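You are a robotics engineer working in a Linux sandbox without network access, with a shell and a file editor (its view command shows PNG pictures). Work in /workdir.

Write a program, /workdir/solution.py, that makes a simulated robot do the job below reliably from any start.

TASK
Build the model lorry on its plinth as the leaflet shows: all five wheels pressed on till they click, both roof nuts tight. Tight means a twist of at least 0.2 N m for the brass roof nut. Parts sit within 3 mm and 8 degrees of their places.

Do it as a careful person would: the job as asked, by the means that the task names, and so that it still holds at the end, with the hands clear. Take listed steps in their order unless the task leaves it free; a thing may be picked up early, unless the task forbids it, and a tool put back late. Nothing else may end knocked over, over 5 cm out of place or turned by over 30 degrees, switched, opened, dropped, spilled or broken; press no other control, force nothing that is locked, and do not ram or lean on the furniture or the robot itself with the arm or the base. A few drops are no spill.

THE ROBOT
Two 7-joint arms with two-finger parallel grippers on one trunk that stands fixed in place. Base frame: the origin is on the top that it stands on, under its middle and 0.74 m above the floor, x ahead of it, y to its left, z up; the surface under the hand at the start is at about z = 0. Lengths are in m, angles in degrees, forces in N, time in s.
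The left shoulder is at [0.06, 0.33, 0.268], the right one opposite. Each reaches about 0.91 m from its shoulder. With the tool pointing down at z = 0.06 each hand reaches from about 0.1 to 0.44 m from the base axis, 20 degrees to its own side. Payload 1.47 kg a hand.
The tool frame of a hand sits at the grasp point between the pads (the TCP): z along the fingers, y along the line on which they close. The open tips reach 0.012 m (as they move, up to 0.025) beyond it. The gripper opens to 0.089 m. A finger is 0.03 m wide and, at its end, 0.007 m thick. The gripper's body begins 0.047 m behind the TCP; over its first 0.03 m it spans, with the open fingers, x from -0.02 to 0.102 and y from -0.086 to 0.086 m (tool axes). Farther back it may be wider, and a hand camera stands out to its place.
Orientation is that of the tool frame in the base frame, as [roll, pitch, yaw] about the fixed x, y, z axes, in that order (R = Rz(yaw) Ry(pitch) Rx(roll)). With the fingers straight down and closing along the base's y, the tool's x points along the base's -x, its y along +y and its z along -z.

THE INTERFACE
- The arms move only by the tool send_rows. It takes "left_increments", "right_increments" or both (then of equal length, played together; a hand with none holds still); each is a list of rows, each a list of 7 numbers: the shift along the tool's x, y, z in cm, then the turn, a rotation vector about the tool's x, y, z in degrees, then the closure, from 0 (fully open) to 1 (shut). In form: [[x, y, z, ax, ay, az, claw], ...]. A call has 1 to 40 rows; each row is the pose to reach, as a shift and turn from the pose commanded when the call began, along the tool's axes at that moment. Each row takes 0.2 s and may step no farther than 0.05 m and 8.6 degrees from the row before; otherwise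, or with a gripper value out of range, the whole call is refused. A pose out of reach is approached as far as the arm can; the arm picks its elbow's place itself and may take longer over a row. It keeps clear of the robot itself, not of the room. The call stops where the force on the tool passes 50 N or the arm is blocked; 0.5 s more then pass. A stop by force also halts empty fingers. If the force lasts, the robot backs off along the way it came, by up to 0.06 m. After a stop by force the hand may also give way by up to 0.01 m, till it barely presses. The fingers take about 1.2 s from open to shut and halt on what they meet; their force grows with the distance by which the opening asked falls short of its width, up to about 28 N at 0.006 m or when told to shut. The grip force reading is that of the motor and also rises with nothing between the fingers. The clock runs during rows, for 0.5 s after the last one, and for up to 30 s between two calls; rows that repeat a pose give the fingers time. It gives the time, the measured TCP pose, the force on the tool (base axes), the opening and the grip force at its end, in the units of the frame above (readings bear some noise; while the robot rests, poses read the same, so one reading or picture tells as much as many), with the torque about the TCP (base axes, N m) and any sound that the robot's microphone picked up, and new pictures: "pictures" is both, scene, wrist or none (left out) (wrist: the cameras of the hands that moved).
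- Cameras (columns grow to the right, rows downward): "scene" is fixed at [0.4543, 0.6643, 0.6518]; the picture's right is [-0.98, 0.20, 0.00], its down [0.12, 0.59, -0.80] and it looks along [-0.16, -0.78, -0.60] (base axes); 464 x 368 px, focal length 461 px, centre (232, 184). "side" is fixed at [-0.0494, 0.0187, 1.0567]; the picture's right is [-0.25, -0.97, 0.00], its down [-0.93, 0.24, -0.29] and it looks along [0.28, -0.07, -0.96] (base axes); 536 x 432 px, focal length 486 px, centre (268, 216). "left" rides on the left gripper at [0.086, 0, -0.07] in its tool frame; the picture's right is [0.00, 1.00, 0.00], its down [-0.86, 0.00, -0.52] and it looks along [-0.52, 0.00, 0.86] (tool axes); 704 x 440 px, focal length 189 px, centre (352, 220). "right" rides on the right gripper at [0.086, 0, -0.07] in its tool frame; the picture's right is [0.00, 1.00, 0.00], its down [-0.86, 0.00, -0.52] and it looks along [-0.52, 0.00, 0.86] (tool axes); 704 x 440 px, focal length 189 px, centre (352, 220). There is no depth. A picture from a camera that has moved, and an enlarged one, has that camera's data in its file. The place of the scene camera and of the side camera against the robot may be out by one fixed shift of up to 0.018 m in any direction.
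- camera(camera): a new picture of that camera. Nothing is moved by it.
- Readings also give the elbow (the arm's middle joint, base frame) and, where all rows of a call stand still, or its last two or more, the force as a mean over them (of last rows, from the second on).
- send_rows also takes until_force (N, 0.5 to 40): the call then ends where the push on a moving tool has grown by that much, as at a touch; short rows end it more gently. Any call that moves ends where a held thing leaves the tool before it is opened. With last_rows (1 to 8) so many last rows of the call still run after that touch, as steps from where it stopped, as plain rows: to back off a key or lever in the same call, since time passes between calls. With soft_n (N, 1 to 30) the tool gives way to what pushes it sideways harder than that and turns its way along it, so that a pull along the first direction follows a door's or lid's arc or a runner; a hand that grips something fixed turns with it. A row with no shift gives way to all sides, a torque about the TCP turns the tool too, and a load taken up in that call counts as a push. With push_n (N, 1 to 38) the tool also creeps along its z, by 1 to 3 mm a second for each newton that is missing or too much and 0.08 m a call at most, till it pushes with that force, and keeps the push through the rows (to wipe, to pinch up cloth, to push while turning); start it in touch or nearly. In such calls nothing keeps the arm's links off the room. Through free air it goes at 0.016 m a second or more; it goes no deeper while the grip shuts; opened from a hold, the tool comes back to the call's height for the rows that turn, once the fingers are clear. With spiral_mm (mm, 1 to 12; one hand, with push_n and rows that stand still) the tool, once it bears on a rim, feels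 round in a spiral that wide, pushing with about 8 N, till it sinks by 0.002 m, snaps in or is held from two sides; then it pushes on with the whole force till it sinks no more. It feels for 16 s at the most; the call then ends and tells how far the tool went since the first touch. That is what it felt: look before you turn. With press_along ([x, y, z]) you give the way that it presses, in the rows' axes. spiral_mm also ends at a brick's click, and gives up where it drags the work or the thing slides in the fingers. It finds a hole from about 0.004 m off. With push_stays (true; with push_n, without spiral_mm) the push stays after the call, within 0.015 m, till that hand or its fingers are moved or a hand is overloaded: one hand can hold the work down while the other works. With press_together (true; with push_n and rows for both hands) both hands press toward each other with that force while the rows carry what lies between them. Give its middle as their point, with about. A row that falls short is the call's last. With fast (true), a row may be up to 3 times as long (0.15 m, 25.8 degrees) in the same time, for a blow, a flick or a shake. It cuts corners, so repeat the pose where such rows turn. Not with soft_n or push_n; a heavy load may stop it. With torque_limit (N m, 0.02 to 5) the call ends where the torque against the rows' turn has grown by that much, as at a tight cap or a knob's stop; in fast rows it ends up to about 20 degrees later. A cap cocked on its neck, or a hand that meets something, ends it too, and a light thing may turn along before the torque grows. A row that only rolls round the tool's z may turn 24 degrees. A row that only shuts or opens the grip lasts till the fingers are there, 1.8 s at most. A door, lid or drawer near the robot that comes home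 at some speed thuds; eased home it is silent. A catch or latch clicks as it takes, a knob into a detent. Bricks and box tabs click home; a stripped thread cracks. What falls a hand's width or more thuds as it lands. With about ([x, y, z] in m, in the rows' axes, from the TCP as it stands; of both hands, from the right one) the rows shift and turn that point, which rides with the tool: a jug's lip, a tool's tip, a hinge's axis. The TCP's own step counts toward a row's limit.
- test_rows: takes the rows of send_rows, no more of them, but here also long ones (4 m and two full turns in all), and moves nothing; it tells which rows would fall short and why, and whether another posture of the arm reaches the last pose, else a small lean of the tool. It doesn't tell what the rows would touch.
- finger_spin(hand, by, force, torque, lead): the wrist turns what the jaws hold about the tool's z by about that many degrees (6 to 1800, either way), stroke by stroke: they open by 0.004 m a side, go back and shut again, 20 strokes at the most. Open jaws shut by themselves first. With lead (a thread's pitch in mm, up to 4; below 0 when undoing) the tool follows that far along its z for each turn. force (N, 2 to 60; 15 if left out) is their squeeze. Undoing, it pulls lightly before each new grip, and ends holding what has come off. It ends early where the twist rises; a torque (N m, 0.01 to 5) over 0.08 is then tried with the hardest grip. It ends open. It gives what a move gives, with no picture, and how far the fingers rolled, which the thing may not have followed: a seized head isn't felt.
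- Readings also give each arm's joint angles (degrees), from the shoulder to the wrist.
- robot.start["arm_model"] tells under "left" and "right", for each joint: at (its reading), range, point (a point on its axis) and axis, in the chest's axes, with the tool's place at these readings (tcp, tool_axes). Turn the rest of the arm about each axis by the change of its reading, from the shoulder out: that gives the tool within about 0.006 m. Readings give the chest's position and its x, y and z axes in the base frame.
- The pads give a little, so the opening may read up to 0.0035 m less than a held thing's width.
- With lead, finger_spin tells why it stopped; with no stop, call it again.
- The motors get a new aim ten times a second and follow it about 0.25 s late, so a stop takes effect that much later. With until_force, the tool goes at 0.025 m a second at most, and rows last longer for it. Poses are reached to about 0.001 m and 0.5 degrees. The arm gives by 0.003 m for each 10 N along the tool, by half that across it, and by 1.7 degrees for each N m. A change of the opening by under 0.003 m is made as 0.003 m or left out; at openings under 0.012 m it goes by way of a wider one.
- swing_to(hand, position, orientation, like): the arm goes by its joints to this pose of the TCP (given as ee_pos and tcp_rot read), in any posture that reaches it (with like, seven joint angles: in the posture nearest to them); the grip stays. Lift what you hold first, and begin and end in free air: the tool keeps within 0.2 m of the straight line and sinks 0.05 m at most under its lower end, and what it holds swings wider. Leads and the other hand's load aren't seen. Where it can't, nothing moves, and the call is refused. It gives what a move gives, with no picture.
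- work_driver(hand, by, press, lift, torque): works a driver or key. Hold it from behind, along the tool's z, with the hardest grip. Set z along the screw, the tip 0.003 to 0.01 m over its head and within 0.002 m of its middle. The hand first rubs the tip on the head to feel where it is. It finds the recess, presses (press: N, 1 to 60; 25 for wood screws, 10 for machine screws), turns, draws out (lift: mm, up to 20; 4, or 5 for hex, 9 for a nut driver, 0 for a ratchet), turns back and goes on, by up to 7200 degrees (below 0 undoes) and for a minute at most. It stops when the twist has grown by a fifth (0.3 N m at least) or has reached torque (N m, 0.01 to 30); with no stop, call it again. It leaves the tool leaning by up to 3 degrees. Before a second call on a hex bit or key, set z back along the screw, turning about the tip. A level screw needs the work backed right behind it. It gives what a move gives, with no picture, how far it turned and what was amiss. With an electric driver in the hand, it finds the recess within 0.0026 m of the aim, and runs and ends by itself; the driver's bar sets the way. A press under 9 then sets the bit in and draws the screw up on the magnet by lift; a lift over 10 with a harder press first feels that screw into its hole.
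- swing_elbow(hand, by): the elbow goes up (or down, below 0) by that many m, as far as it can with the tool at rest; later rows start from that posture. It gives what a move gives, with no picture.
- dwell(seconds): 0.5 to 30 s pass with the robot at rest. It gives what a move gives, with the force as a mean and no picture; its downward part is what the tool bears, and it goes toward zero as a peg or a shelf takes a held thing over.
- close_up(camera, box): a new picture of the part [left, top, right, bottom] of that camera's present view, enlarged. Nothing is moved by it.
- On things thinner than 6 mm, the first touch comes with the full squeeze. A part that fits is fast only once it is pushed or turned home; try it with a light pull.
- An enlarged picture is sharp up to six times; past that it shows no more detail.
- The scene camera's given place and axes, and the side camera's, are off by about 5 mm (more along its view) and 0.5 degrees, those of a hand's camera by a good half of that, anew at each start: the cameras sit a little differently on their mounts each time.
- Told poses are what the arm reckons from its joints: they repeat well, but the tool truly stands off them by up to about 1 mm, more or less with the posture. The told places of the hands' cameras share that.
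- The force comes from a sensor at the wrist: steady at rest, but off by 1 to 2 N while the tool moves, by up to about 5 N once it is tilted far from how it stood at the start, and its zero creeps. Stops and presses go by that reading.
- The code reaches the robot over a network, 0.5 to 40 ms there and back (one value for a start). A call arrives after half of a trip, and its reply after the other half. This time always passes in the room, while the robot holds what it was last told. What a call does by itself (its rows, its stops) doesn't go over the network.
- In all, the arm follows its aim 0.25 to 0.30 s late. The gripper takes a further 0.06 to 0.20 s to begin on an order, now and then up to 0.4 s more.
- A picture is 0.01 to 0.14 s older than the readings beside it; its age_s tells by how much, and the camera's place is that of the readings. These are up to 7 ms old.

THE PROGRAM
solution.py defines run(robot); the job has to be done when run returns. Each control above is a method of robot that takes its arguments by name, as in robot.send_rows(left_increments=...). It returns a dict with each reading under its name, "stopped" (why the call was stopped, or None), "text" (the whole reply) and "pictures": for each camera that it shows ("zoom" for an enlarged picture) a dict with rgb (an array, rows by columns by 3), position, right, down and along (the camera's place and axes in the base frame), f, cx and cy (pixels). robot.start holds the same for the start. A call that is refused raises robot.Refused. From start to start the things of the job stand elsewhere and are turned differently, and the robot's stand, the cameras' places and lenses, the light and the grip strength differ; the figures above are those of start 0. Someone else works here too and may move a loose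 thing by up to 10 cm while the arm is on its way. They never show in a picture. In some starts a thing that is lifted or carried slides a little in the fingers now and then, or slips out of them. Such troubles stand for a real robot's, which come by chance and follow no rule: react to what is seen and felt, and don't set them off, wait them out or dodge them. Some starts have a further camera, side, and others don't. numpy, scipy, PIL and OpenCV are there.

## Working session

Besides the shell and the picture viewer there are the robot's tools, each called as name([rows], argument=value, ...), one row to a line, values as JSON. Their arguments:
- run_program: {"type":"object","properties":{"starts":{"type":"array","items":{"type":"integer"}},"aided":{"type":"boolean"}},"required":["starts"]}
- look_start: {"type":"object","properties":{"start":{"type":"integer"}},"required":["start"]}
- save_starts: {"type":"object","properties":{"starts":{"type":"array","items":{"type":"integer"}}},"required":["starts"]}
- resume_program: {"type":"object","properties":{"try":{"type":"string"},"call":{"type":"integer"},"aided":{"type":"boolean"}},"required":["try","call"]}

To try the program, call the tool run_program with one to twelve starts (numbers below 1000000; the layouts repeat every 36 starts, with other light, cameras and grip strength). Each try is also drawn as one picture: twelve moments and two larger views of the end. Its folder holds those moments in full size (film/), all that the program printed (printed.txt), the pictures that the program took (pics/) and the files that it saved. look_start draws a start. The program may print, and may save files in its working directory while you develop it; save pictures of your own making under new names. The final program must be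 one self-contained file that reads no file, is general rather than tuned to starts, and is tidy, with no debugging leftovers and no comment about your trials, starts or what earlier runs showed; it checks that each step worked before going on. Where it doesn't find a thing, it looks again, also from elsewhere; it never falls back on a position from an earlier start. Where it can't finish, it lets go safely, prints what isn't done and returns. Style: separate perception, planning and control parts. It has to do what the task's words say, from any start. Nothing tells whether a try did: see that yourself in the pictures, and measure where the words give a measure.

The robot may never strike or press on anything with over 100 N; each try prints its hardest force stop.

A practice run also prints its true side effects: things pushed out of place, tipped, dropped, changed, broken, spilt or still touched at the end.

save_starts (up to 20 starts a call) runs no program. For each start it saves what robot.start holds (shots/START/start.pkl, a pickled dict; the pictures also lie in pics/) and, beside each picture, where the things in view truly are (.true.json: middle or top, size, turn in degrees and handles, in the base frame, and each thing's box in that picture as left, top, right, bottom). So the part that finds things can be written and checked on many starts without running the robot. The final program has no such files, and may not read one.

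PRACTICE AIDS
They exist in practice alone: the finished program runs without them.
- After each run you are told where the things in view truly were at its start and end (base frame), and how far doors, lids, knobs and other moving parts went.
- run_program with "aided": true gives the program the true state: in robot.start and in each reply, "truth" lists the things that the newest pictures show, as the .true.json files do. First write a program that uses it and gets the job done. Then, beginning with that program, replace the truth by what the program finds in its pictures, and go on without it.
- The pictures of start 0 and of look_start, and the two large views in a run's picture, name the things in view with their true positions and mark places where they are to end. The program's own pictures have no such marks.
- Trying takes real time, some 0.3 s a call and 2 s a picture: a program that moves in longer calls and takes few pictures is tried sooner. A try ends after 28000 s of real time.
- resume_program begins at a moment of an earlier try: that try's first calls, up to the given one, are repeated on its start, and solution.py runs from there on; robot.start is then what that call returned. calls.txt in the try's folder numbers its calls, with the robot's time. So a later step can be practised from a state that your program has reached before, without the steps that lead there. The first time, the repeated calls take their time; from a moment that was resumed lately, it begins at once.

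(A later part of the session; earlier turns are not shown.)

```bash
cd /workdir && cat src/f2_fitter.py src/f3_builder.py
```

```text
class Fitter:
    """Takes parts up and sets them down."""

    # Where a part that sticks is tried next, across its way in (mm).
    PECKS = ((0, 0), (0, 0), (1.1, 0), (-1.1, 0), (0, 1.1), (0, -1.1), (1.5, 1.5), (-1.5, -1.5), (-1.5, 1.5), (1.5, -1.5))

    def __init__(self, bench, planner, pilot, scout):
        self.bench = bench
        self.planner = planner
        self.pilot = pilot
        self.scout = scout

    def bring(self, move):
        if move.part.kind in BASES:
            return self.shift(move)
        self.take(move)
        move.part.haunts.append((move.place.pose(move.place.short * MM), self.bench.bearer(move.place)))
        self.set_down(move.stand.arm, move.place)

    def take(self, move, lift=20 * MM):
        part, grasp, stand, arm = move.part, move.grasp, move.stand, move.stand.arm
        trace("plan", move)
        planned = part.pose
        self.pilot.travel(stand)
        self.scout.glance(arm)
        arm.grip(opened(grasp.width, TAKING_PLAY))
        self.pilot.go(arm, stand.hover)
        self.scout.inspect(arm, part, SEATED if any(self.bench.occupant(slot) is part for slot in SLOTS) else ASKEW)
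        tilted = np.linalg.norm(planned[2, :3] - part.pose[2, :3]) > 3 * DEG
        tool = (part.pose if tilted else slid(planned, part.pose)) @ inverse(planned) @ stand.tool
        part.mark()
        self.pilot.go(arm, raised(tool, arm.aim[2, 3]))
        self.pilot.go(arm, tool, until_force=TOUCH)
        if not arm.closes_on(grasp.width):
            arm.grip(opened(grasp.width, TAKING_PLAY))
            part.lose()
            raise Setback(f"the fingers missed the {part.kind.name}")
        arm.grasp = grasp
        part.put(part.kind.nearest(inverse(grasp.tool), inverse(arm.tool) @ part.pose), arm.palm)
        arm.move(shifted(arm.aim, lift * Z), stride=7 * MM)

    def carrying(self, arm, place, out, aside=(0, 0)):
        """The tool pose that holds the part so far out of a place, and a little aside (mm)."""
        offset = np.dot(aside, [X, np.cross(place.way, X)]) * MM
        if place.bearer:
            offset = self.bench.bearer(place).pose[:3, :3] @ offset
        return shifted(self.bench.goal(place, arm.held, out * MM), offset) @ inverse(arm.held.mounting)

    def sight(self, arm, place):
        """See the held part and what is to bear it in one picture."""
        part, bearer = arm.held, self.bench.bearer(place)
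        spot = self.bench.where(place)[:3, 3]
        around = frame(bearer) if place in SLOTS else cuboid(spot, (0.07, 0.07, 0.005))
        view = arm.look_at(np.vstack([frame(part, 4 * MM), around]))
        seen = self.bench.measure_held(view, part)
        if bearer and self.bench.shows(view, bearer.root):
            self.scout.check(view, bearer.root, LOOSE)
            if bearer.bearer:
                self.bench.measure_fitted(view, bearer)
        if place.bearer and not seen:
            raise Setback(f"the {part.kind.name} is not as it was in the hand")

    def set_down(self, arm, place):
        stand = self.planner.putting(arm, place)
        if stand is None:
            raise Setback(f"no way to set the {arm.held.kind.name} down")
        trace("put", stand)
        self.pilot.travel(stand)
        self.scout.glance(arm)
        self.sight(arm, place)
        outside = self.carrying(arm, place, place.entry + 7)
        self.pilot.go(arm, raised(outside, stand.hover[2, 3]), stride=20 * MM)
        if not place.bearer:
            arm.move(self.carrying(arm, place, place.short or -6), until_force=TOUCH)
            return self.release(arm, place)
        self.pilot.go(arm, outside, until_force=TOUCH)
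        attempt = self.thread if place.threaded else self.lower if place.way[2] else self.slide_on
        for aside in self.PECKS:
            self.sight(arm, place)
            if attempt(arm, place, aside):
                return self.release(arm, place)
        self.pilot.go(arm, self.carrying(arm, place, place.entry + 7))
        raise Setback(f"the {arm.held.kind.name} does not go in")

    def _out(self, arm, place):
        out = self.bench.misfit(place, arm.held)[0] / MM
        trace("out", arm, place)
        return out

    def lower(self, arm, place, aside):
        """Let a part down till it touches. Unless it is home then, lift it off again."""
        self.pilot.go(arm, self.carrying(arm, place, min(self._out(arm, place), place.entry + 3), aside))
        arm.move(self.carrying(arm, place, -2.5, aside), stride=2 * MM, until_force=TOUCH)
        if self._out(arm, place) < place.short + 4.5:
            return True
        arm.move(shifted(arm.aim, 3.5 * MM * Z))
        return False

    def slide_on(self, arm, place, aside):
        """Slide a wheel onto its axle. The plinth gives way too easily to be felt, so the first bit is seen."""
        self.pilot.go(arm, self.carrying(arm, place, place.entry + 3, aside))
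        arm.move(self.carrying(arm, place, place.entry - 4.5, aside), stride=2.5 * MM, until_force=TOUCH)
        self.sight(arm, place)
        if self._out(arm, place) > place.entry - 2.8:
            arm.move(self.carrying(arm, place, place.entry + 4, aside))
            return False
        arm.move(self.carrying(arm, place, place.short), stride=2.5 * MM, until_force=TOUCH)
        return True

    def thread(self, arm, place, aside):
        """Start a nut on its stud with a light push, and try it with a light pull."""
        self.pilot.go(arm, self.carrying(arm, place, place.entry + 3, aside))
        unloaded = arm.force[2]
        arm.move(self.carrying(arm, place, 3, aside), stride=1.5 * MM, until_force=TOUCH)
        self._out(arm, place)
        arm.move(shifted(arm.aim, -1.8 * MM * Z))
        trace("pull", arm.force[2] - unloaded, arm.tool[2, 3] / MM)
        arm.roll(arm.stand.sweep, 15 * DEG)
        self._out(arm, place)
        for _ in range(5):
            arm.move(shifted(arm.aim, 0.9 * MM * Z))
            trace("pull", arm.force[2] - unloaded, arm.tool[2, 3] / MM)
            if arm.force[2] - unloaded < -2:
                return True
        arm.move(shifted(arm.aim, 3 * MM * Z))
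        arm.roll(-arm.stand.sweep)
        return False

    def release(self, arm, place):
        """Let go, lift the hand away and see how the part has come to rest."""
        part, bearer = arm.held, self.bench.bearer(place)
        if place.way[2] and not place.threaded:
            home = self.bench.goal(place, part, place.short * MM)
            part.pose = shifted(part.pose, (home[2, 3] - part.pose[2, 3]) * Z)
        part.hand_to(bearer)
        arm.grip(opened(arm.grasp.width, LEAVING_PLAY))
        if place.rough:
            part.lose()
            back = arm.aim @ pose(-0.06 * Z)
            return arm.reaches(back) and self.pilot.go(arm, back, stride=8 * MM)
        self.pilot.go(arm, shifted(arm.aim, 0.045 * Z), stride=12 * MM)
        self.scout.inspect(arm, part, ASKEW if place.short else SEATED)
        trace("released", self.bench, place, part)

    def let_go(self, arm):
        """Lower what a hand holds onto whatever is under it, and leave it there."""
        arm.move(pose(arm.aim[:3, 3] * [1, 1, 0], arm.aim[:3, :3]), until_force=TOUCH)
        arm.held.lose()
        arm.grip(opened(arm.grasp.width, TAKING_PLAY))

    def shift(self, move):
        """Carry the chassis or a rack to another site, barely off the table."""
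        arm, lift = move.stand.arm, 7 * MM
        self.take(move, lift)
        there = self.carrying(arm, move.place, lift / MM)
        if arm.reaches(there):
            arm.move(there, stride=8 * MM, until_force=8)
        arm.move(shifted(arm.aim, -(lift + MM) * Z), stride=2 * MM, until_force=TOUCH)
        self.release(arm, move.place)


def rolled(first, second):
    """How far a hand that points down has been rolled on from one pose to another, up to nearly a turn."""
    return (heading(inverse(first) @ second) + 10 * DEG) % (2 * np.pi) - 10 * DEG


class Fastener:
    """Presses the wheels home and tightens the nuts."""

    # Twists (N m): the one at which a nut is taken to bear on the roof, and those asked of it in turn to call it tight.
    SNUG = 0.12
    TIGHT = (0.28, 0.25, 0.22)

    def __init__(self, bench, planner, pilot, scout):
        self.bench = bench
        self.planner = planner
        self.pilot = pilot
        self.scout = scout

    def _come_down(self, stand, part, opening):
        """Bring a hand to its stand at the lorry, steered by a look from the hover."""
        if stand is None:
            raise DeadEnd(f"no way to get at the {part.kind.name}")
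        trace("put", stand)
        arm, chassis, planned = stand.arm, self.bench.chassis, self.bench.chassis.pose
        self.pilot.travel(stand)
        self.scout.glance(arm)
        arm.grip(opening)
        self.pilot.go(arm, stand.hover)
        self.scout.check(arm.look_at(frame(part, 30 * MM)), chassis, LOOSE)
        tool = slid(stand.tool, chassis.pose @ inverse(planned) @ stand.tool)
        self.pilot.go(arm, raised(tool, arm.aim[2, 3]))
        self.pilot.go(arm, tool, until_force=TOUCH)
        return arm

    def squeeze(self, step, wheel):
        """Click a wheel home between the fingers, one on its hub and one behind the deck's pins."""
        arm = self._come_down(self.planner.squeezing(step), wheel, SQUEEZE_OPENING)
        clicks = arm.clicks
        for _ in range(3):
            if arm.clicks == clicks:
                arm.grip(0)
                arm.stay(3)
                trace("squeezed", arm, arm.clicks - clicks)
                arm.grip(0.07)
        if arm.clicks > clicks:
            wheel.put(step.pose(), self.bench.chassis)
        self.pilot.go(arm, shifted(arm.aim, 0.05 * Z), stride=12 * MM)
        self.scout.inspect(arm, wheel, SEATED if arm.clicks > clicks else ASKEW)
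        trace("released", self.bench, step, wheel)

    def press(self, step, wheel):
        """Click the steering wheel home with the shut fingertips."""
        arm = self._come_down(self.planner.pressing(step), wheel, 0)
        clicks, above = arm.clicks, arm.aim
        for force in (15, 22, 30):
            if arm.clicks == clicks:
                arm.move(shifted(above, -24 * MM * Z), stride=MM, until_force=force)
                trace("pressed", arm, arm.clicks - clicks, (above[2, 3] - arm.tool[2, 3]) / MM)
        self.pilot.go(arm, shifted(above, 0.03 * Z))

    def screw(self, step, nut):
        """Run a nut down stroke by stroke. The last ones are slow, or the whole lorry would turn."""
        stand = self.planner.screwing(step)
        arm = self._come_down(stand, nut, NUT_OPENING)
        strokes = range(int(9 * 2 * np.pi / stand.sweep))
        if not (any(self._stroke(arm, nut, stand.sweep, 23 * DEG, self.SNUG) for _ in strokes)
                and any(self._stroke(arm, nut, 90 * DEG, 3 * DEG, twist) for twist in self.TIGHT)):
            raise Setback("the nut does not come tight")
        nut.put(step.pose(), self.bench.chassis)
        self.pilot.go(arm, shifted(arm.aim, 0.04 * Z), stride=12 * MM)
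        self.scout.inspect(arm, nut, SEATED)
        trace("released", self.bench, step, nut)
        if self.bench.misfit(step, nut)[0] > 2.5 * MM:
            raise Setback("the nut is not down")

    def _stroke(self, arm, nut, angle, stride, twist):
        """Grip the nut, turn it, let go and turn back. Tells whether the twist rose so high."""
        start = arm.aim
        if not arm.closes_on(NUT_WIDTH):
            arm.grip(NUT_OPENING)
            nut.mark()
            nut.lose()
            raise Setback("the fingers missed the nut")
        stopped = arm.roll(angle, stride, torque_limit=twist)
        trace("stroke", arm, rolled(start, arm.tool) / DEG)
        arm.grip(NUT_OPENING)
        arm.roll(-rolled(start, arm.aim))
        if stopped:
            self.pilot.go(arm, start)
        return "torque" in str(stopped)


class Builder:
    """Works through the leaflet, and mends what goes wrong on the way."""

    ACTIONS = 24

    def __init__(self, robot):
        self.arms = [Arm(robot, side) for side in ("left", "right")]
        self.bench = Bench()
        self.reach = Reach(self.bench, self.arms)
        self.planner = Planner(self.bench, self.reach)
        self.arranger = Arranger(self.bench, self.reach, self.planner)
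        self.pilot = Pilot(self.arms, self.reach)
        self.scout = Scout(self.bench, self.reach, self.pilot)
        self.fitter = Fitter(self.bench, self.planner, self.pilot, self.scout)
        self.fastener = Fastener(self.bench, self.planner, self.pilot, self.scout)
        self.fitted = {}
        self.site = None
        self.towed = False
        self.tries_in_hand = 0

    @property
    def remaining(self):
        return [step for step in LEAFLET if step not in self.fitted]

    @property
    def clicks(self):
        return sum(arm.clicks for arm in self.arms)

    def build(self):
        if self.bench.room.field is None:
            self.scout.survey()
        for step in self.remaining:
            trace("step", self, step)
            if not self.carry_out(step):
                break
        self.finish()

    def carry_out(self, step):
        """Keep at a step till it is done, each time another way; at a dead end, with less room asked for the arms."""
        self.reach.shunned, self.reach.slack = [], 0.0
        clicks = self.clicks
        for _ in range(self.ACTIONS):
            try:
                if self.advance(step, clicks):
                    return True
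            except Setback as setback:
                print(f"At the {step.kind.name}: {setback}.")
                trace("setback", self, setback)
                if isinstance(setback, DeadEnd):
                    self.site = None
                    self.reach.slack += 5 * MM
                elif not isinstance(setback, Upset) and self.arms[0].stand:
                    self.reach.shunned.append(self.arms[0].stand)
                if self.reach.slack > 16 * MM:
                    break
        return False

    def advance(self, step, clicks):
        """Do the next thing that a step needs, from whatever state. Tells whether the step is done."""
        self.scout.search({step.kind, step.bearer, *BASES} if self.reach.slack else ())
        self.bench.level()
        if self.bench.bearer(step) not in self.bench.placed:
            raise DeadEnd(f"the {step.bearer.name} is not to be found")
        if arm := next((arm for arm in self.arms if arm.held), None):
            self.get_rid(arm, step)
        elif move := self.mend_site():
            self.perform(move)
        elif part := self.bench.occupant(step):
            return self.make_fast(step, part, clicks)
        else:
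            self.perform(self.fetching(step))
        return False

    def perform(self, move):
        self.tries_in_hand = 0
        self.fitter.bring(move)

    def mend_site(self):
        """A move toward a better site for the chassis, if it has come to stand where the arms cannot work on it."""
        if self.site is not None and np.less(gap(self.site, self.bench.chassis.pose), (0.02, 10 * DEG)).all():
            return None
        move = self.arranger.better_site(self.remaining)
        self.site = None if move else self.bench.chassis.pose
        return move

    def fetching(self, step):
        """The next move toward having a part in a step's place. A rack is drawn aside once at most."""
        parts = [part for part in self.bench.all(step.kind)
                 if part in self.bench.placed and part not in self.fitted.values()]
        move = self.planner.next_move(parts, step)
        rack = self.bench.all(WHEEL_RACK)[0]
        if (not move or move.cost > 2.2) and not self.towed and any(part.bearer is rack for part in parts):
            tow = self.arranger.towing(rack)
            move, self.towed = tow or move, bool(tow)
        move = move or next(filter(None, map(self.arranger.clearing, parts)), None)
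        if move is None:
            raise DeadEnd(f"no {step.kind.name} can be brought to its place")
        return move

    def get_rid(self, arm, step=None):
        """Go on with a part that a setback has left in the hand: two more tries at its place, then a stop for it."""
        again = step and arm.held.kind is step.kind and self.planner.putting(arm, step)
        places = [step] * 2 * bool(again) + list(self.planner.stowing(arm))
        if not places:
            raise DeadEnd(f"nowhere to put the {arm.held.kind.name}")
        self.tries_in_hand += 1
        self.fitter.set_down(arm, places[min(self.tries_in_hand, len(places)) - 1])

    def make_fast(self, step, part, clicks):
        if step.kind is NUT:
            self.fastener.screw(step, part)
        elif step.kind in (WHEEL, STEERING_WHEEL):
            if self.clicks == clicks:
                (self.fastener.squeeze if step.kind is WHEEL else self.fastener.press)(step, part)
            if self.clicks == clicks:
                raise Setback(f"the {step.kind.name} has not clicked")
        part.put(part.kind.nearest(step.pose(), part.mounting), part.bearer)
        self.fitted[step] = part
        return True

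    def finish(self):
        """Put down what is still held, take the hands away and tell what is not done."""
        for arm in list(self.arms):
            for action in (self.get_rid, self.fitter.let_go, self.pilot.park):
                try:
                    if arm.held or action == self.pilot.park:
                        action(arm)
                except Setback as setback:
                    print(f"At the end: {setback}.")
        names = [step.kind.name for step in self.remaining]
        print("Not done: " + ", ".join(names) + "." if names else "The lorry is built.")


def run(robot):
    Builder(robot).build()
```

```bash
cd /workdir && cat src/d1_kinematics.py src/d2_reach.py
```

```text
# ======================================================================================
# Planning
# ======================================================================================

TRAVEL_LEVEL = 0.21
LOOKOUT_LEVEL = 0.34
HOVER = 0.055


class Chain:
    """An arm's chain of joints, for whole arrays of postures at once.

    The arms are mirror images. The rolling joints of one are counted the other way here, so that postures read alike.
    """

    # Ways to hold the arm, by how the wrist is turned: each a typical posture and the joint that stays as it is there.
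    # The elbow out to a side gets round obstacles and the wrist's stop; the wrist turned over gets nearer to the foot.
    STYLES = {0: tuple(((0, -10 - abs(swing) / 4, swing, 115, 0, 75, 0), 2) for swing in (0, 40, -40)),
              1: (((0, -10, 0, 135, 163, -50, 0), 4),), -1: (((0, -10, 0, 135, -163, -50, 0), 4),)}
    TUCKED = {0: (0, -28, 0, 122, 0, 86), 1: (62, -24, -44, 122, 163, -77), -1: (-62, -24, 44, 122, -163, -77)}
    PARKED = np.array([0, -30, 0, 80, 0, 60, 0]) * DEG
    STRETCHED_ELBOW = 30 * DEG

    def __init__(self, start, side):
        model = start["arm_model"][side]
        chest = np.array(start["chest position"])
        self.senses = np.where(np.arange(7) % 2, 1, np.sign(model["axis"][0][2]))
        self.zero = np.array(model["at"]) * DEG * self.senses
        self.limits = np.sort(np.array(model["range"]).T * DEG * self.senses, 0)
        self.limits[0, 3] = self.STRETCHED_ELBOW
        self.points = np.array(model["point"]) + chest
        self.axes = unit(np.array(model["axis"])) * self.senses[:, None]
        self.crosses = np.cross(np.eye(3), self.axes[:, None])
        self.tool = pose(np.array(model["tcp"]) + chest, straighten(np.transpose(model["tool_axes"])))
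        self.foot = self.points[0] * [1, 1, 0]
        self.column = np.array([(*self.foot[:2], level, radius) for level, radius in (
            (0, 0.066), (0.04, 0.06), (0.08, 0.06), (0.12, 0.062), (0.17, 0.085), (0.22, 0.103), (0.28, 0.11))])

    def forward(self, postures):
        """The tool's poses, and the points and axes of the joints."""
        rotations, shifts = np.tile(np.eye(3), (len(postures), 1, 1)), np.zeros((len(postures), 3))
        points, axes = [], []
        angles, crosses = (postures - self.zero).T[..., None, None], self.crosses[:, None]
        turns = np.eye(3) + np.sin(angles) * crosses + (1 - np.cos(angles)) * (crosses @ crosses)
        for point, axis, turned in zip(self.points, self.axes, turns):
            points.append(rotations @ point + shifts)
            axes.append(rotations @ axis)
            rotations = rotations @ turned
            shifts = points[-1] - rotations @ point
        frames = np.tile(np.eye(4), (len(postures), 1, 1))
        frames[:, :3, :3], frames[:, :3, 3] = rotations, shifts
        return frames @ self.tool, np.stack(points, 1), np.stack(axes, 1)

    def solve(self, tools, style):
        """Postures in one style for tool poses, and how far each keeps from the joints' limits."""
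        tools = np.asarray(tools)
        postures = np.tile(np.multiply(style[0], DEG), (len(tools), 1))
        seeds = self.forward(postures)[0]
        have, want = (where[:, :2, 3] - self.foot[:2] for where in (seeds, tools))
        postures[:, 0] = wrap(np.arctan2(want[:, 1], want[:, 0]) - np.arctan2(have[:, 1], have[:, 0]))
        seeds, _, axes = self.forward(postures)
        roll = Rotation.from_matrix(tools[:, :3, :3] @ seeds[:, :3, :3].transpose(0, 2, 1)).as_rotvec()
        postures[:, 6] = (roll * axes[:, 6]).sum(1)
        free = np.arange(7) != style[1]
        for _ in range(25):
            reached, points, axes = self.forward(postures)
            turns = Rotation.from_matrix(tools[:, :3, :3] @ reached[:, :3, :3].transpose(0, 2, 1)).as_rotvec()
            misses = np.c_[tools[:, :3, 3] - reached[:, :3, 3], turns]
            if np.abs(misses).max() < 1e-5:
                break
            slopes = np.concatenate([np.cross(axes, reached[:, None, :3, 3] - points), axes], 2)[:, free]
            steps = np.linalg.solve(slopes @ slopes.transpose(0, 2, 1) + 1e-5 * np.eye(6), slopes @ misses[..., None])
            postures[:, free] += steps[..., 0] / np.maximum(1, np.abs(steps).max(1) / 0.35)
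        postures[:, 6] = wrap(postures[:, 6])
        room = np.minimum(postures - self.limits[0], self.limits[1] - postures).min(1)
        return postures, np.where(np.abs(misses).max(1) < 1e-4, room, -np.inf)

    @staticmethod
    def wrist(posture):
        """Which way the wrist is turned over, if at all. That cannot change while the hand carries something."""
        return int(np.sign(posture[4])) if abs(posture[4]) > 130 * DEG else 0

    def tucked(self, posture):
        """The hand drawn in and up on its present bearing, with its roll kept."""
        x, y, _ = self.forward(posture[None])[0][0, :3, 3] - self.foot
        return np.r_[np.multiply(self.TUCKED[self.wrist(posture)], DEG), posture[6]] + np.arctan2(y, x) * np.eye(7)[0]

    def parked(self, posture, loaded):
        """Up and out of the way; with a load the hand stays the way up that it is."""
        return np.r_[np.multiply(self.TUCKED[self.wrist(posture)], DEG) if loaded else self.PARKED[:6],
                     np.clip(posture[6], -2.5, 2.5)]

    def balls(self, postures):
        """Balls that cover the moving arm: their centres for each posture, their radii, and how many lie inboard."""
        tools, points, axes = self.forward(postures)
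        upper = [points[:, 0] + share * (points[:, 2] - points[:, 0]) for share in (0.35, 0.7)]
        elbow = [points[:, 3] + aside * axes[:, 3] for aside in (-0.065, 0, 0.065)]
        fore = [points[:, 4] - back * axes[:, 4] for back in (0.28, 0.21, 0.14, 0.07, 0)]
        hand = HAND_BALLS[:, :3] @ tools[:, :3, :3].transpose(0, 2, 1) + tools[:, None, :3, 3]
        radii = np.r_[0.07, 0.06, 0.068, 0.08, 0.068, 0.055, 0.05, 0.045, 0.045, 0.05, HAND_BALLS[:, 3]]
        return np.concatenate([np.stack(upper + elbow + fore, 1), hand], 1), radii, 8


def skyline(points, cell=1.5 * MM):
    """The highest of the points over each spot."""
    points = points[np.argsort(-points[:, 2])]
    return points[np.unique(np.floor(points[:, :2] / cell) @ [1e4, 1], return_index=True)[1]]


def crowding(tool, opening, points):
    """The cost of bringing the hand straight down among some points: none with room to spare, infinite with none."""
    hand, back = draw_hand(round(opening, 4), with_camera=True), inverse(tool)
    corners = carry(tool, hand.corners).reshape(-1, 8, 3)
    lowest = corners[..., 2].min()
    if lowest < 1.3 * MM:
        return np.inf
    low, high = corners.min(1).T[..., None] - 4 * MM, corners.max(1).T[..., None] + 4 * MM
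    x, y, z = np.ascontiguousarray(points.T)
    near = ((z > low[2]) & (x > low[0]) & (x < high[0]) & (y > low[1]) & (y < high[1])).any(0)
    local, below = carry(back, points[near]), carry(back, tool[:3, 3] - 100 * Z)
    for skin, cost in ((3 * MM, 0.0), (1.3 * MM, 0.18)):
        if not len(local) or not len(local := local[hand.hides(local, below, -skin)]):
            return cost + 0.1 * (lowest < 2.4 * MM)
    return np.inf


@dataclass(eq=False)
class Stand:
    """An arm's way to a tool pose: from a gate at travel level to a hover, and straight down from there.

    above is the posture at the gate; sweep is how far the hand can roll on, once it is there.
    """
    arm: "Arm"
    tool: np.ndarray
    hover: np.ndarray
    gate: np.ndarray
    above: np.ndarray
    cost: float
    sweep: float = 0.0


def cheapest(options):
    return min(filter(None, options), key=lambda option: option.cost, default=None)


def with_sweeps(stands):
    """Of one arm's stands all round an upright axis, those from which the hand can roll on for long."""
    kept = []
    for stand in stands:
        alike = [other.above[6] for other in stands if np.abs(other.above - stand.above)[:6].max() < 3 * DEG]
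        for ahead in sorted(np.subtract(alike, stand.above[6])):
            if 0 < ahead - stand.sweep < 20 * DEG:
                stand.sweep = ahead
        if stand.sweep > 130 * DEG:
            stand.cost += 0.5 * max(290 * DEG - stand.sweep, 0)
            kept.append(stand)
    return kept


class Reach:
    """Finds postures and routes that keep an arm clear of the room and of the rest of the robot."""

    JOINT_ROOM = 4 * DEG
    CLEARANCE = 4 * MM
    RETREATS = (0.0, 0.06, 0.12)

    # What a route has to keep from all round it and from the table: as a rule, and where there is no other way.
    MARGINS = ((0.02, 0.17), (0.01, 0.17), (0.0, 0.15))

    def __init__(self, bench, arms):
        self.bench = bench
        self.arms = arms
        self.shunned = []
        self.slack = 0.0

    def other(self, arm):
        return next(each for each in self.arms if each is not arm)

    def modes(self):
        """Each arm with each way of turning its wrist, and what it costs to take to that."""
        return sorted(((0.15 * rank + 0.6 * abs(wrist), arm, wrist) for rank, arm in enumerate(self.arms)
                       for wrist in Chain.STYLES), key=lambda mode: mode[0])

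    def clearance(self, arm, postures, other_posture=Chain.PARKED):
        """How far the arm keeps, in each posture, from the room and from the rest of the robot."""
        other = self.other(arm).chain
        centres, radii, inboard = arm.chain.balls(postures)
        other_centres, other_radii, _ = other.balls(other_posture[None])
        body = np.vstack([POLE_BALLS, other.column, np.c_[other_centres[0], other_radii]])
        gaps = self.bench.room.clearance(centres) - radii
        for balls, first in ((body, 0), (arm.chain.column, inboard)):
            apart = np.linalg.norm(centres[:, first:, None] - balls[:, :3], axis=-1) - balls[:, 3]
            gaps[:, first:] = np.minimum(gaps[:, first:], apart.min(-1) - radii[first:])
        return gaps.min(1)

    def _strain(self, arm, paths, style):
        """For each path of tool poses, the posture at its end and how near to its limits the arm comes on it."""
        postures, room = arm.chain.solve(np.reshape(paths, (-1, 4, 4)), style)
        clearance = self.clearance(arm, postures).reshape(len(paths), -1).min(1)
        postures, room = postures.reshape(len(paths), -1, 7), room.reshape(len(paths), -1).min(1)
        sound = (room > self.JOINT_ROOM) & (clearance > self.CLEARANCE - self.slack) & (np.ptp(postures[..., 6], axis=1) < 2)
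        strain = 0.7 * (1 - np.clip(room / (20 * DEG), 0, 1)) + 1 - np.minimum(clearance / 0.04, 1)
        return postures[:, -1], np.where(sound, strain, np.inf)

    def _approach(self, tool, retreat):
        """The poses from a hover up to a gate that lies so far back from the nearest of the robot's feet."""
        away = min(((tool[:3, 3] - foot) * [1, 1, 0] for foot in FEET), key=np.linalg.norm)
        lift = HOVER
        if retreat and tool[2, 3] < 0.05:
            lift = min(self.bench.surface(tool[:3, 3], within=0.08)[:, 2].max(initial=0) + 8 * MM, HOVER)
        hover = raised(tool, min(tool[2, 3] + lift, TRAVEL_LEVEL))
        gate = shifted(raised(tool, TRAVEL_LEVEL), retreat * unit(away))
        return hover, (hover + gate) / 2, gate

    def _passes(self, midway):
        return crowding(shifted(midway, -0.04 * Z), 0.06, self.bench.surface(midway[:3, 3])) < np.inf

    def stands(self, arm, wrist, tools):
        """For each of some tool poses the arm's best stand, or None."""
        found = [None] * len(tools)
        in_range = [index for index, tool in enumerate(tools) if np.linalg.norm(tool[:3, 3] - arm.chain.foot) < 0.92]
        for rank, style in enumerate(Chain.STYLES[wrist]):
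            wanted = [index for index in in_range if not found[index] or found[index].cost > 0.7]
            low = dict(zip(wanted, self._strain(arm, [tools[index] for index in wanted], style)[1])) if wanted else {}
            for retreat in self.RETREATS:
                paths = {index: self._approach(tools[index], retreat) for index in low if low[index] < np.inf}
                if not paths:
                    break
                for index, above, strain in zip(paths, *self._strain(arm, list(paths.values()), style)):
                    if strain < np.inf and Chain.wrist(above) == wrist and (not retreat or self._passes(paths[index][1])):
                        cost = max(strain, low.pop(index)) + 0.2 * bool(rank) + 2 * retreat
                        stand = Stand(arm, tools[index], *paths[index][::2], above, cost)
                        found[index] = cheapest([found[index], stand])
        for stand in filter(None, found):
            stand.cost += self._misgiving(stand) + 0.02 * abs(stand.above[6] - arm.posture[6])
        return found

    def _misgiving(self, stand):
        """What speaks against a stand because others have led nowhere with the arm, or with the hand, held much the same."""
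        return sum(0.7 * (bad.arm is stand.arm and np.abs(bad.above - stand.above).max() < 25 * DEG)
                   + 0.4 * (np.abs((bad.tool * stand.tool).sum(0)[1:3]).min() > 0.9 and gap(bad.tool, stand.tool)[0] < 0.03)
                   for bad in self.shunned)

    def best_stand(self, tools, opening, points, turning=False, modes=None):
        """The best stand of either arm at any of some tool poses, with the hand coming down among some points."""
        fitting = [(tool, cost) for tool in tools if (cost := crowding(tool, opening, points)) < np.inf]
        best = None
        for surcharge, arm, wrist in modes or self.modes():
            if not best or surcharge < best.cost:
                stands = self.stands(arm, wrist, [tool for tool, _ in fitting])
                for stand, (_, cost) in zip(stands, fitting):
                    if stand:
                        stand.cost += cost + surcharge
                stands = list(filter(None, stands))
                best = cheapest([best, *(with_sweeps(stands) if turning else stands)])
        return best

    def lookouts(self, spot):
        """Stands from which a hand's camera has a spot of the table and its surroundings in view."""
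        for arm in self._watchers(spot):
            x, y, _ = spot - arm.chain.foot
            bearing = np.arctan2(y, x)
            above = arm.chain.foot + np.clip(np.hypot(x, y), 0.24, 0.55) * turn(Z, bearing) @ X
            yaws = bearing + (-1 if arm.posture[6] > 0 else 1) * np.array([90, 0, -90]) * DEG
            yield from self._aloft(arm, [pose(above, hand_down(yaw)) for yaw in yaws])

    def vantages(self, spots, outward):
        """Stands with a hand's camera right above one of some spots, looking back against a direction."""
        yaws = np.arctan2(outward[1], outward[0]) + np.array([0, 70, -70]) * DEG
        for spot, arm in itertools.product(spots, self._watchers(spots[0])):
            yield from self._aloft(arm, [pose(spot, hand_down(yaw)) @ pose(-CAMERA[:3, 3]) for yaw in yaws])

    def _watchers(self, spot):
        return sorted(self.arms, key=lambda arm: bool(arm.held) + abs(np.linalg.norm(spot - arm.chain.foot) - 0.35))

    def _aloft(self, arm, tools):
        return filter(None, self.stands(arm, arm.wrist, [raised(tool, LOOKOUT_LEVEL) for tool in tools]))

    def routes(self, arm, goal):
        """Chains of postures that lead an arm to a goal through free air: the shortest first, the tight ones last."""
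        def ways_out(posture):
            tool, tucked = arm.chain.forward(posture[None])[0][0], arm.chain.tucked(posture)
            style = posture / DEG, Chain.STYLES[Chain.wrist(posture)][0][1]
            lifted, room = arm.chain.solve([raised(tool, LOOKOUT_LEVEL)], style)
            ways = [[], [tucked], [np.r_[tucked[:6], 0]]]
            return ways + ([[lifted[0]], [lifted[0], tucked]] if room[0] > 0 else [])

        chains = [np.array([arm.posture, *out, *back[::-1], goal])
                  for out, back in itertools.product(ways_out(arm.posture), ways_out(goal))]
        chains.sort(key=lambda chain: (np.abs(np.diff(chain, axis=0)).max(1) + 0.3).sum())
        for (room, floor), chain in itertools.product(self.MARGINS, chains):
            path = np.vstack([np.linspace(first, last, 4 + int(np.abs(last - first).max() / (4 * DEG)))
                              for first, last in zip(chain, chain[1:])])
            centres, radii, _ = arm.chain.balls(path)
            lowest = (centres[..., 2] - radii).min(1)
            clearance = self.clearance(arm, path, self.other(arm).posture)
            if (clearance.min() > min(room, clearance[0] - 2 * MM, clearance[-1] - 2 * MM)
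                    and lowest.min() > min(floor, lowest[0] - 5 * MM, lowest[-1] - 5 * MM)):
                yield [leg for first, last in zip(chain, chain[1:]) for leg in self._legs(arm, first, last)]

    def _legs(self, arm, first, last):
        """A move by the joints, cut into pieces in which the tool keeps near to a straight line."""
        places = arm.chain.forward(np.linspace(first, last, 9))[0][:, :3, 3]
        if np.linalg.norm(places - np.linspace(places[0], places[-1], 9), axis=1).max() < 0.12:
            return [last]
        return self._legs(arm, first, (first + last) / 2) + self._legs(arm, (first + last) / 2, last)
```

```bash
cd /workdir && cat src/d3_planner.py
```

```text
TAKING_PLAY = 5 * MM
LEAVING_PLAY = 3.5 * MM
SQUEEZE_OPENING = 76 * MM
NUT_WIDTH = 24.2 * MM
NUT_OPENING = 35 * MM


def opened(width, play):
    """The opening that leaves so much play on each side of a width; the gripper has no small ones."""
    return min(max(width + 2 * play, 13 * MM), FULL_OPENING)


def footprint(points):
    return cv2.convexHull(points[:, :2].astype(np.float32))


@lru_cache(maxsize=None)
def holds_cleanly(kind, grasp):
    """Whether nothing but the pads touches the part."""
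    return draw_hand(grasp.width + MM).distance(carry(inverse(grasp.tool), kind.shape.surface)) > -0.1 * MM


class Berth:
    """A part as it lies, or as it is to be set down in a place, and the ways in which a hand can attend to it there."""

    def __init__(self, reach, part, place=None):
        self.reach, self.part, self.place = reach, part, place
        self.threaded = bool(place and place.threaded)
        where = reach.bench.where(place, 0 if self.threaded else place.short * MM) if place else part.pose
        self.poses = where @ part.kind.twins
        self.others = reach.bench.surface(carry(where, part.kind.shape.middle), part.family)
        if place and not place.way[2]:
            outside = reach.bench.where(place, (place.entry + 7) * MM)
            self.others = np.vstack([self.others, self.others + where[:3, 3] - outside[:3, 3]])
        moved = inverse(part.pose) if part.load else None
        self.all = skyline(np.vstack([self.others, carry(where, part.kind.shape.surface)] + [
            carry(where @ moved @ thing.pose, thing.kind.shape.surface) for thing in part.family[1:]]))
        self.others = skyline(self.others)
        self.uprightness = part.kind.uprightness(where)
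        self.out_of_reach = set()
        self._crowding, self._stands = {}, {}

    def awkwardness(self, grasps):
        """For each grasp and each twin, the cost of how far the hand leans and of how low its camera looks from."""
        tools = np.array([grasp.tool for grasp in grasps])
        rising = np.einsum("tj,njk->ntk", self.poses[:, 2, :3], tools[:, :3, :3])
        lean, camera = np.arccos(np.clip(-rising[..., 2], -1, 1)), rising @ CAMERA[:3, 3]
        lowest = (rising @ HAND_CORNERS.T).min(-1) + tools[:, :, 3] @ self.poses[:, 2].T
        allowed = (lean < 62 * DEG) & (lowest > 0) & ((camera > -0.015) | bool(self.place and self.place.rough))
        if self.threaded:
            allowed &= (lean < 2 * DEG) & (np.abs(tools[:, :2, 3]).max(1, keepdims=True) < 0.1 * MM)
        return np.where(allowed, 0.15 * (lean / (15 * DEG)) ** 1.3 + 15 * np.maximum(0.066 - camera, 0), np.inf)

    def tools(self, grasp):
        """The tool poses at which the hand has room for a grasp, each with its cost, the least awkward first."""
        costs = self.awkwardness([grasp])[0]
        wide = opened(grasp.width, LEAVING_PLAY if self.place else TAKING_PLAY)
        for twin in np.argsort(costs)[:np.count_nonzero(costs < costs.min() + 0.5)]:
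            tool = self.poses[twin] @ grasp.tool
            if (grasp, twin) not in self._crowding:
                cost = crowding(tool, wide, self.all)
                self._crowding[grasp, twin] = cost if cost == np.inf else max(cost, crowding(tool, grasp.width, self.others))
            if self._crowding[grasp, twin] < np.inf:
                yield tool, costs[twin] + self._crowding[grasp, twin]

    def stands(self, arm, wrist, grasps):
        """The best stand for each of those grasps that have one."""
        known = self._stands.setdefault((arm, wrist), {})
        asked = [(grasp, tool, cost) for grasp in grasps if grasp not in known for tool, cost in self.tools(grasp)]
        found = {grasp: [] for grasp in grasps if grasp not in known}
        for (grasp, _, cost), stand in zip(asked, self.reach.stands(arm, wrist, [tool for _, tool, _ in asked])):
            if stand:
                stand.cost += cost
                found[grasp].append(stand)
        known.update({grasp: cheapest(with_sweeps(all_round) if self.threaded else all_round)
                      for grasp, all_round in found.items()})
        return {grasp: known[grasp] for grasp in grasps if known[grasp]}


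def shortlist(*berths, bearable=np.isfinite):
    """The grasps for which the hand has room at all of some berths, with their costs: the best first, a few of a family."""
    kind, listed = berths[0].part.kind, Counter()
    bounds = [grasp.flaw for grasp in kind.grasps] + sum(berth.awkwardness(kind.grasps).min(1) for berth in berths)
    queue = sorted((bounds[index], index, False) for index in np.flatnonzero(bounds < np.inf))
    while queue and bearable(queue[0][0]):
        cost, index, checked = heapq.heappop(queue)
        grasp = kind.grasps[index]
        if listed[grasp.family] == 2 or grasp.family in berths[0].out_of_reach:
            continue
        if checked:
            listed[grasp.family] += 1
            yield cost, grasp
        elif all(any(berth.tools(grasp)) for berth in berths) and holds_cleanly(kind, grasp):
            cost = grasp.flaw + sum(next(berth.tools(grasp))[1] for berth in berths)
            heapq.heappush(queue, (cost, index, True))


@dataclass(eq=False)
class Move:
    """One hand takes a part with a grasp, at a stand, and sets it down in a place."""
    part: Thing
    grasp: Grasp
    stand: Stand
    place: Place
    cost: float


class Planner:
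    """Chooses which part is brought how, and where a hand has to stand to make it fast."""

    def __init__(self, bench, reach):
        self.bench = bench
        self.reach = reach

    def transfer(self, first, second, limit=np.inf):
        """The best way for one hand from one berth to another. The first berth is the one asked first."""
        best, ranked = None, shortlist(first, second, bearable=lambda cost: cost < limit)
        sizes = itertools.chain([2], itertools.repeat(8))
        while chunk := list(itertools.islice(ranked, next(sizes))):
            unreached = {grasp.family for cost, grasp in chunk if limit == np.inf}
            for surcharge, arm, wrist in self.reach.modes():
                here = first.stands(arm, wrist, [grasp for cost, grasp in chunk if cost + surcharge < limit])
                unreached -= {grasp.family for grasp in here}
                for grasp, stand in second.stands(arm, wrist, list(here)).items():
                    cost = surcharge + grasp.flaw + here[grasp].cost + stand.cost
                    if cost < limit:
                        best, limit = Move(first.part, grasp, here[grasp], second.place, cost), cost - 0.05
            first.out_of_reach |= unreached
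        return best

    def next_move(self, parts, place):
        """The move that brings one of some parts to a place, or else to where it can be taken up better."""
        pairs = [(Berth(self.reach, part), Berth(self.reach, part, place)) for part in parts]
        upright = [(start, goal) for start, goal in pairs if start.uprightness > 0.9]
        best = None
        for start, goal in upright:
            if not best or best.cost > 0.9:
                best = self.transfer(start, goal, best.cost if best else np.inf) or best
        for start, goal in upright:
            if not best or best.cost > 3:
                best = cheapest([best, self.relay(start, goal)])
        for start, goal in pairs:
            if (start, goal) not in upright:
                best = best or self.righting(start) or self.transfer(start, goal) or self.shuffling(start)
        return best

    def relay(self, start, goal):
        """A move to a stop from which the goal can be gained."""
        part, moves = start.part, []
        for move, between in self._stopovers(start, [*self.slots(part), *self.stops(part, part.kind.rests[:1])]):
            if onward := self.transfer(goal, between):
                moves.append(replace(move, cost=move.cost + 1 + onward.cost))
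            if len(moves) == 3:
                break
        return cheapest(moves)

    def righting(self, start):
        """A move that leaves a fallen part in a slot, or nearer to upright.

        Where the hand cannot turn so far, or the table is in its way, the part is left to tip or fall the last bit.
        """
        part, kind = start.part, start.part.kind
        better = [rest for rest in kind.rests if kind.uprightness(rest) > start.uprightness + 0.3]
        tips = kind.tips if better else []
        for stops in (self.slots(part), *(self.stops(part, [rest]) for rest in better),
                      self.stops(part, tips, fall=1), self.stops(part, tips + better, fall=11)):
            if best := cheapest(move for move, _ in itertools.islice(self._stopovers(start, stops), 4)):
                return best
        return None

    def shuffling(self, start):
        """A move that lays a fallen part elsewhere and turned otherwise, so that it can be righted."""
        stopovers = self._stopovers(start, self.stops(start.part, start.part.kind.rests))
        return next((move for move, between in itertools.islice(stopovers, 24) if self.righting(between)), None)

    def _stopovers(self, start, stops):
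        """The moves from a berth to those of some stops that can be reached, each with the berth that it leads to."""
        for stop in stops:
            between = Berth(self.reach, start.part, stop)
            if move := self.transfer(start, between):
                yield move, between

    def slots(self, part):
        """The empty slots in the racks that a part fits."""
        return (slot for slot in SLOTS if slot.kind is part.kind and self.bench.bearer(slot) in self.bench.placed
                and not self.bench.occupant(slot))

    def stops(self, part, rests, reserved=(), fall=0):
        """Places on open spots of the table where a part can be put down for a while, or let fall (mm)."""
        kind, spots = part.kind, self.open_spots(part, reserved)
        for rest in rests:
            yaws = np.arange(0, 360 / (kind.turns if abs(rest[2, 2]) > 0.9 else 1), 45) * DEG
            for spot, yaw in itertools.product(spots, yaws):
                where = pose(spot, turn(Z, yaw)) @ shifted(rest, -carry(rest, kind.shape.middle) * [1, 1, 0])
                yield Place(kind, None, where[:3, 3] / MM, 3 + fall, where[:3, :3], short=fall)

    def open_spots(self, part, reserved, count=4):
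        """A few spots, well apart and off any reserved ground, with room for a part and easy for both arms to reach."""
        radius = part.kind.shape.radius
        spots = self.bench.room.open_spots(radius + 0.02)
        taken = [*reserved, *(footprint(thing.corners) for thing in self.bench.standing if thing is not part)]
        room = -np.array([max(cv2.pointPolygonTest(each, spot[:2], True) for each in taken) for spot in spots]) - radius
        from_feet = np.linalg.norm(spots[:, None] - FEET, axis=-1)
        costs = (from_feet[:, 1:].max(1) - 6 * np.minimum(room, 0.07) - 3 * np.minimum(from_feet.min(1), 0.26))
        chosen = []
        for index in np.argsort(costs):
            if room[index] > 0.025 and all(np.linalg.norm(spots[index] - spot) > 0.09 for spot in chosen):
                chosen.append(spots[index])
        return chosen[:count]

    def putting(self, arm, place):
        """The stand at which an arm can set down in a place what it holds."""
        return Berth(self.reach, arm.held, place).stands(arm, arm.wrist, [arm.grasp]).get(arm.grasp)

    def stowing(self, arm):
        """Places where an arm can be rid of what it holds: a slot, a steady rest, or at worst just as it is held."""
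        part = arm.held
        for stops in (self.slots(part), self.stops(part, [*part.kind.rests, part.kind.resting(part.pose[:3, :3])])):
            yield from itertools.islice((stop for stop in stops if self.putting(arm, stop)), 1)

    def squeezing(self, step):
        """A stand with one fingertip on a wheel's hub, just under the axle, and the other behind the deck's pins."""
        side, chassis = step.way[1], self.bench.chassis
        tilt = turn(X, -side * 21 * DEG)
        hub = np.array([step.spot[0], side * 49, AXLE_LEVEL - 5.5]) * MM
        middle = hub + tilt @ [0, -side * 0.0285, tip_reach(0.056)]
        tools = [chassis.pose @ pose(middle, tilt @ hand_down(yaw)) for yaw in (0, np.pi)]
        return self.reach.best_stand(tools, SQUEEZE_OPENING, self.bench.surface(tools[0][:3, 3], chassis.family))

    def _all_round(self, step, height):
        spot = self.bench.where(step, height)[:3, 3]
        return [pose(spot, hand_down(yaw)) for yaw in np.arange(0, 360, 15) * DEG]

    def pressing(self, step):
        """A stand with the shut fingertips a little above the steering wheel."""
        tools = self._all_round(step, 17 * MM + tip_reach(0))
        return self.reach.best_stand(tools, 0, self.bench.surface(tools[0][:3, 3]))

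    def screwing(self, step):
        """A stand with the fingers round a nut, well off the roof."""
        tools = self._all_round(step, 6 * MM + tip_reach(NUT_WIDTH))
        return self.reach.best_stand(tools, NUT_OPENING, np.zeros((0, 3)), turning=True)


class Arranger:
    """Plans the moves that make room for the arms: the chassis or a rack is shifted, or a part is put aside."""

    def __init__(self, bench, reach, planner):
        self.bench = bench
        self.reach = reach
        self.planner = planner

    def better_site(self, steps):
        """The next move toward having the chassis, shifted as little as will do, where the arms can see to some steps.

        None if it stands well as it is, or if no such site is near.
        """
        chassis, steps = self.bench.chassis, list(steps)
        if self._workable(steps):
            return None
        span = np.arange(-7, 8) * 0.02
        for site, swept, blockers in self._sites(chassis, itertools.product(span, span, np.arange(-4, 5) * 15 * DEG)):
            away = dict.fromkeys(blockers)
            with self.bench.supposing({chassis: site, **away}):
                workable = self._workable(steps)
            with self.bench.supposing(away):
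                slide = workable and self._sliding(chassis, site)
            if slide and (move := self._removal(blockers, swept) if blockers else slide):
                return move
        return None

    def _workable(self, steps):
        """Whether all of some steps are in easy reach. One that is not is put first, to be asked first next time."""
        hard = next((step for step in steps if not self._in_easy_reach(step)), None)
        steps.sort(key=lambda step: step is not hard)
        return hard is None

    def _in_easy_reach(self, step):
        on_bed = next(each for each in LEAFLET if each.kind is BED).pose() if step.bearer is BED else np.eye(4)
        where = on_bed @ step.pose()
        direct = Place(step.kind, CHASSIS, where[:3, 3] / MM, step.entry, where[:3, :3], step.way, step.short)
        if step.kind is WHEEL and not ((stand := self.planner.squeezing(step)) and stand.cost < 1.6):
            return False
        berth = Berth(self.reach, Thing(step.kind), direct)
        ranked = list(itertools.islice(shortlist(berth), 6))
        grasps = [grasp for cost, grasp in ranked if cost < min(ranked[0][0] + 0.12, 1.0)]
        return any(stand.cost < 1.5 for _, arm, wrist in self.reach.modes() if not wrist
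                   for stand in berth.stands(arm, wrist, grasps).values())

    def effort(self, part):
        """The least cost at which a hand can take a part where it lies."""
        berth = Berth(self.reach, part)
        grasps = [grasp for _, grasp in itertools.islice(shortlist(berth), 30)]
        return min((surcharge + grasp.flaw + stand.cost for surcharge, arm, wrist in self.reach.modes()
                    for grasp, stand in berth.stands(arm, wrist, grasps).items()), default=np.inf)

    def towing(self, rack):
        """A move that draws a rack a little aside, if that makes it much easier to take what it holds."""
        def hardest(site):
            with self.bench.supposing({rack: site}):
                return max(map(self.effort, rack.load), default=0)

        shifts = [(*(0.038 * turn(Z, bearing) @ X)[:2], yaw) for bearing in np.arange(8) * 45 * DEG
                  for yaw in (0, 20 * DEG, -20 * DEG)]
        limit = min(hardest(rack.pose) - 0.8, 9)
        sites = [(hardest(site), site) for site, _, blockers in self._sites(rack, shifts) if limit > 1 and not blockers]
        moves = (self._sliding(rack, site) for cost, site in sorted(sites, key=lambda each: each[0]) if cost < limit)
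        return next(filter(None, moves), None)

    def clearing(self, part):
        """A move that takes away a neighbour which keeps the hands from a part."""
        near = sorted((thing for thing in self.bench.standing if thing is not part and thing.kind not in BASES),
                      key=lambda thing: np.linalg.norm(thing.middle - part.middle))[:4]
        for count in range(1, 5) if self.effort(part) == np.inf else ():
            for group in itertools.combinations(near, count):
                with self.bench.supposing(dict.fromkeys(group)):
                    helps = self.effort(part) < np.inf
                if helps and (move := self._removal(group, footprint(cuboid(part.middle, 0.1)))):
                    return move
        return None

    def _removal(self, parts, reserved):
        """A move that puts one of some parts on an open spot, off some reserved ground."""
        for part in parts:
            start = Berth(self.reach, part)
            stops = self.planner.stops(part, [part.kind.resting(part.pose[:3, :3])], [reserved])
            for stop in itertools.islice(stops, 12):
                if move := self.planner.transfer(start, Berth(self.reach, part, stop)):
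                    return move
        return None

    def _sites(self, thing, shifts):
        """Of some shifts and turns of a thing, those that only loose parts hinder, the least troublesome first.

        For each: the site, the ground that is swept on the way there, and those parts.
        """
        home, sole = thing.pose, thing.kind.shape.surface[::7]
        sole = sole[sole[:, 2] < sole[:, 2].min() + MM]
        others = {other: footprint(other.corners) for other in self.bench.standing if other is not thing}

        def room(site):
            spots = carry(site, sole)
            return min(np.linalg.norm(spots[:, None] - FEET, axis=-1).min() - 0.063, spots[:, 0].min() - 0.05,
                       self.bench.room.clearance(spots + 0.01 * Z).min())

        found = []
        for x, y, yaw in shifts:
            way = [pose(home[:3, 3] + [share * x, share * y, 0], turn(Z, share * yaw) @ home[:3, :3]) for share in (0, 0.5, 1)]
            swept = footprint(np.vstack([carry(site, thing.kind.shape.corners) + offset
                                         for site, margin in zip(way, (0, 5, 12)) for offset in cuboid(0, margin * MM)]))
            blockers = [other for other, ground in others.items() if cv2.intersectConvexConvex(swept, ground)[0] > 0]
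            if all(other.kind not in BASES for other in blockers) and min(map(room, way[1:])) > min(room(home), 0.012):
                found.append((np.hypot(np.hypot(x, y), 0.1 * yaw) + 0.04 * len(blockers), way[-1], swept, blockers))
        return [each[1:] for each in sorted(found, key=lambda each: each[0])]

    def _sliding(self, thing, site):
        """A move of the chassis or a rack that the hand can make without leaving the table."""
        place = Place(thing.kind, None, site[:3, 3] / MM, 0, site[:3, :3])
        start, goal = Berth(self.reach, thing), Berth(self.reach, thing, place)
        for _, grasp in itertools.islice(shortlist(start, goal), 12):
            for _, arm, wrist in self.reach.modes():
                here, there = (berth.stands(arm, wrist, [grasp]).get(grasp) for berth in (start, goal))
                if here and there and grasp.flaw < 0.5 and np.abs(here.above - there.above).max() < 100 * DEG:
                    return Move(thing, grasp, here, place, here.cost + there.cost)
        return None
```

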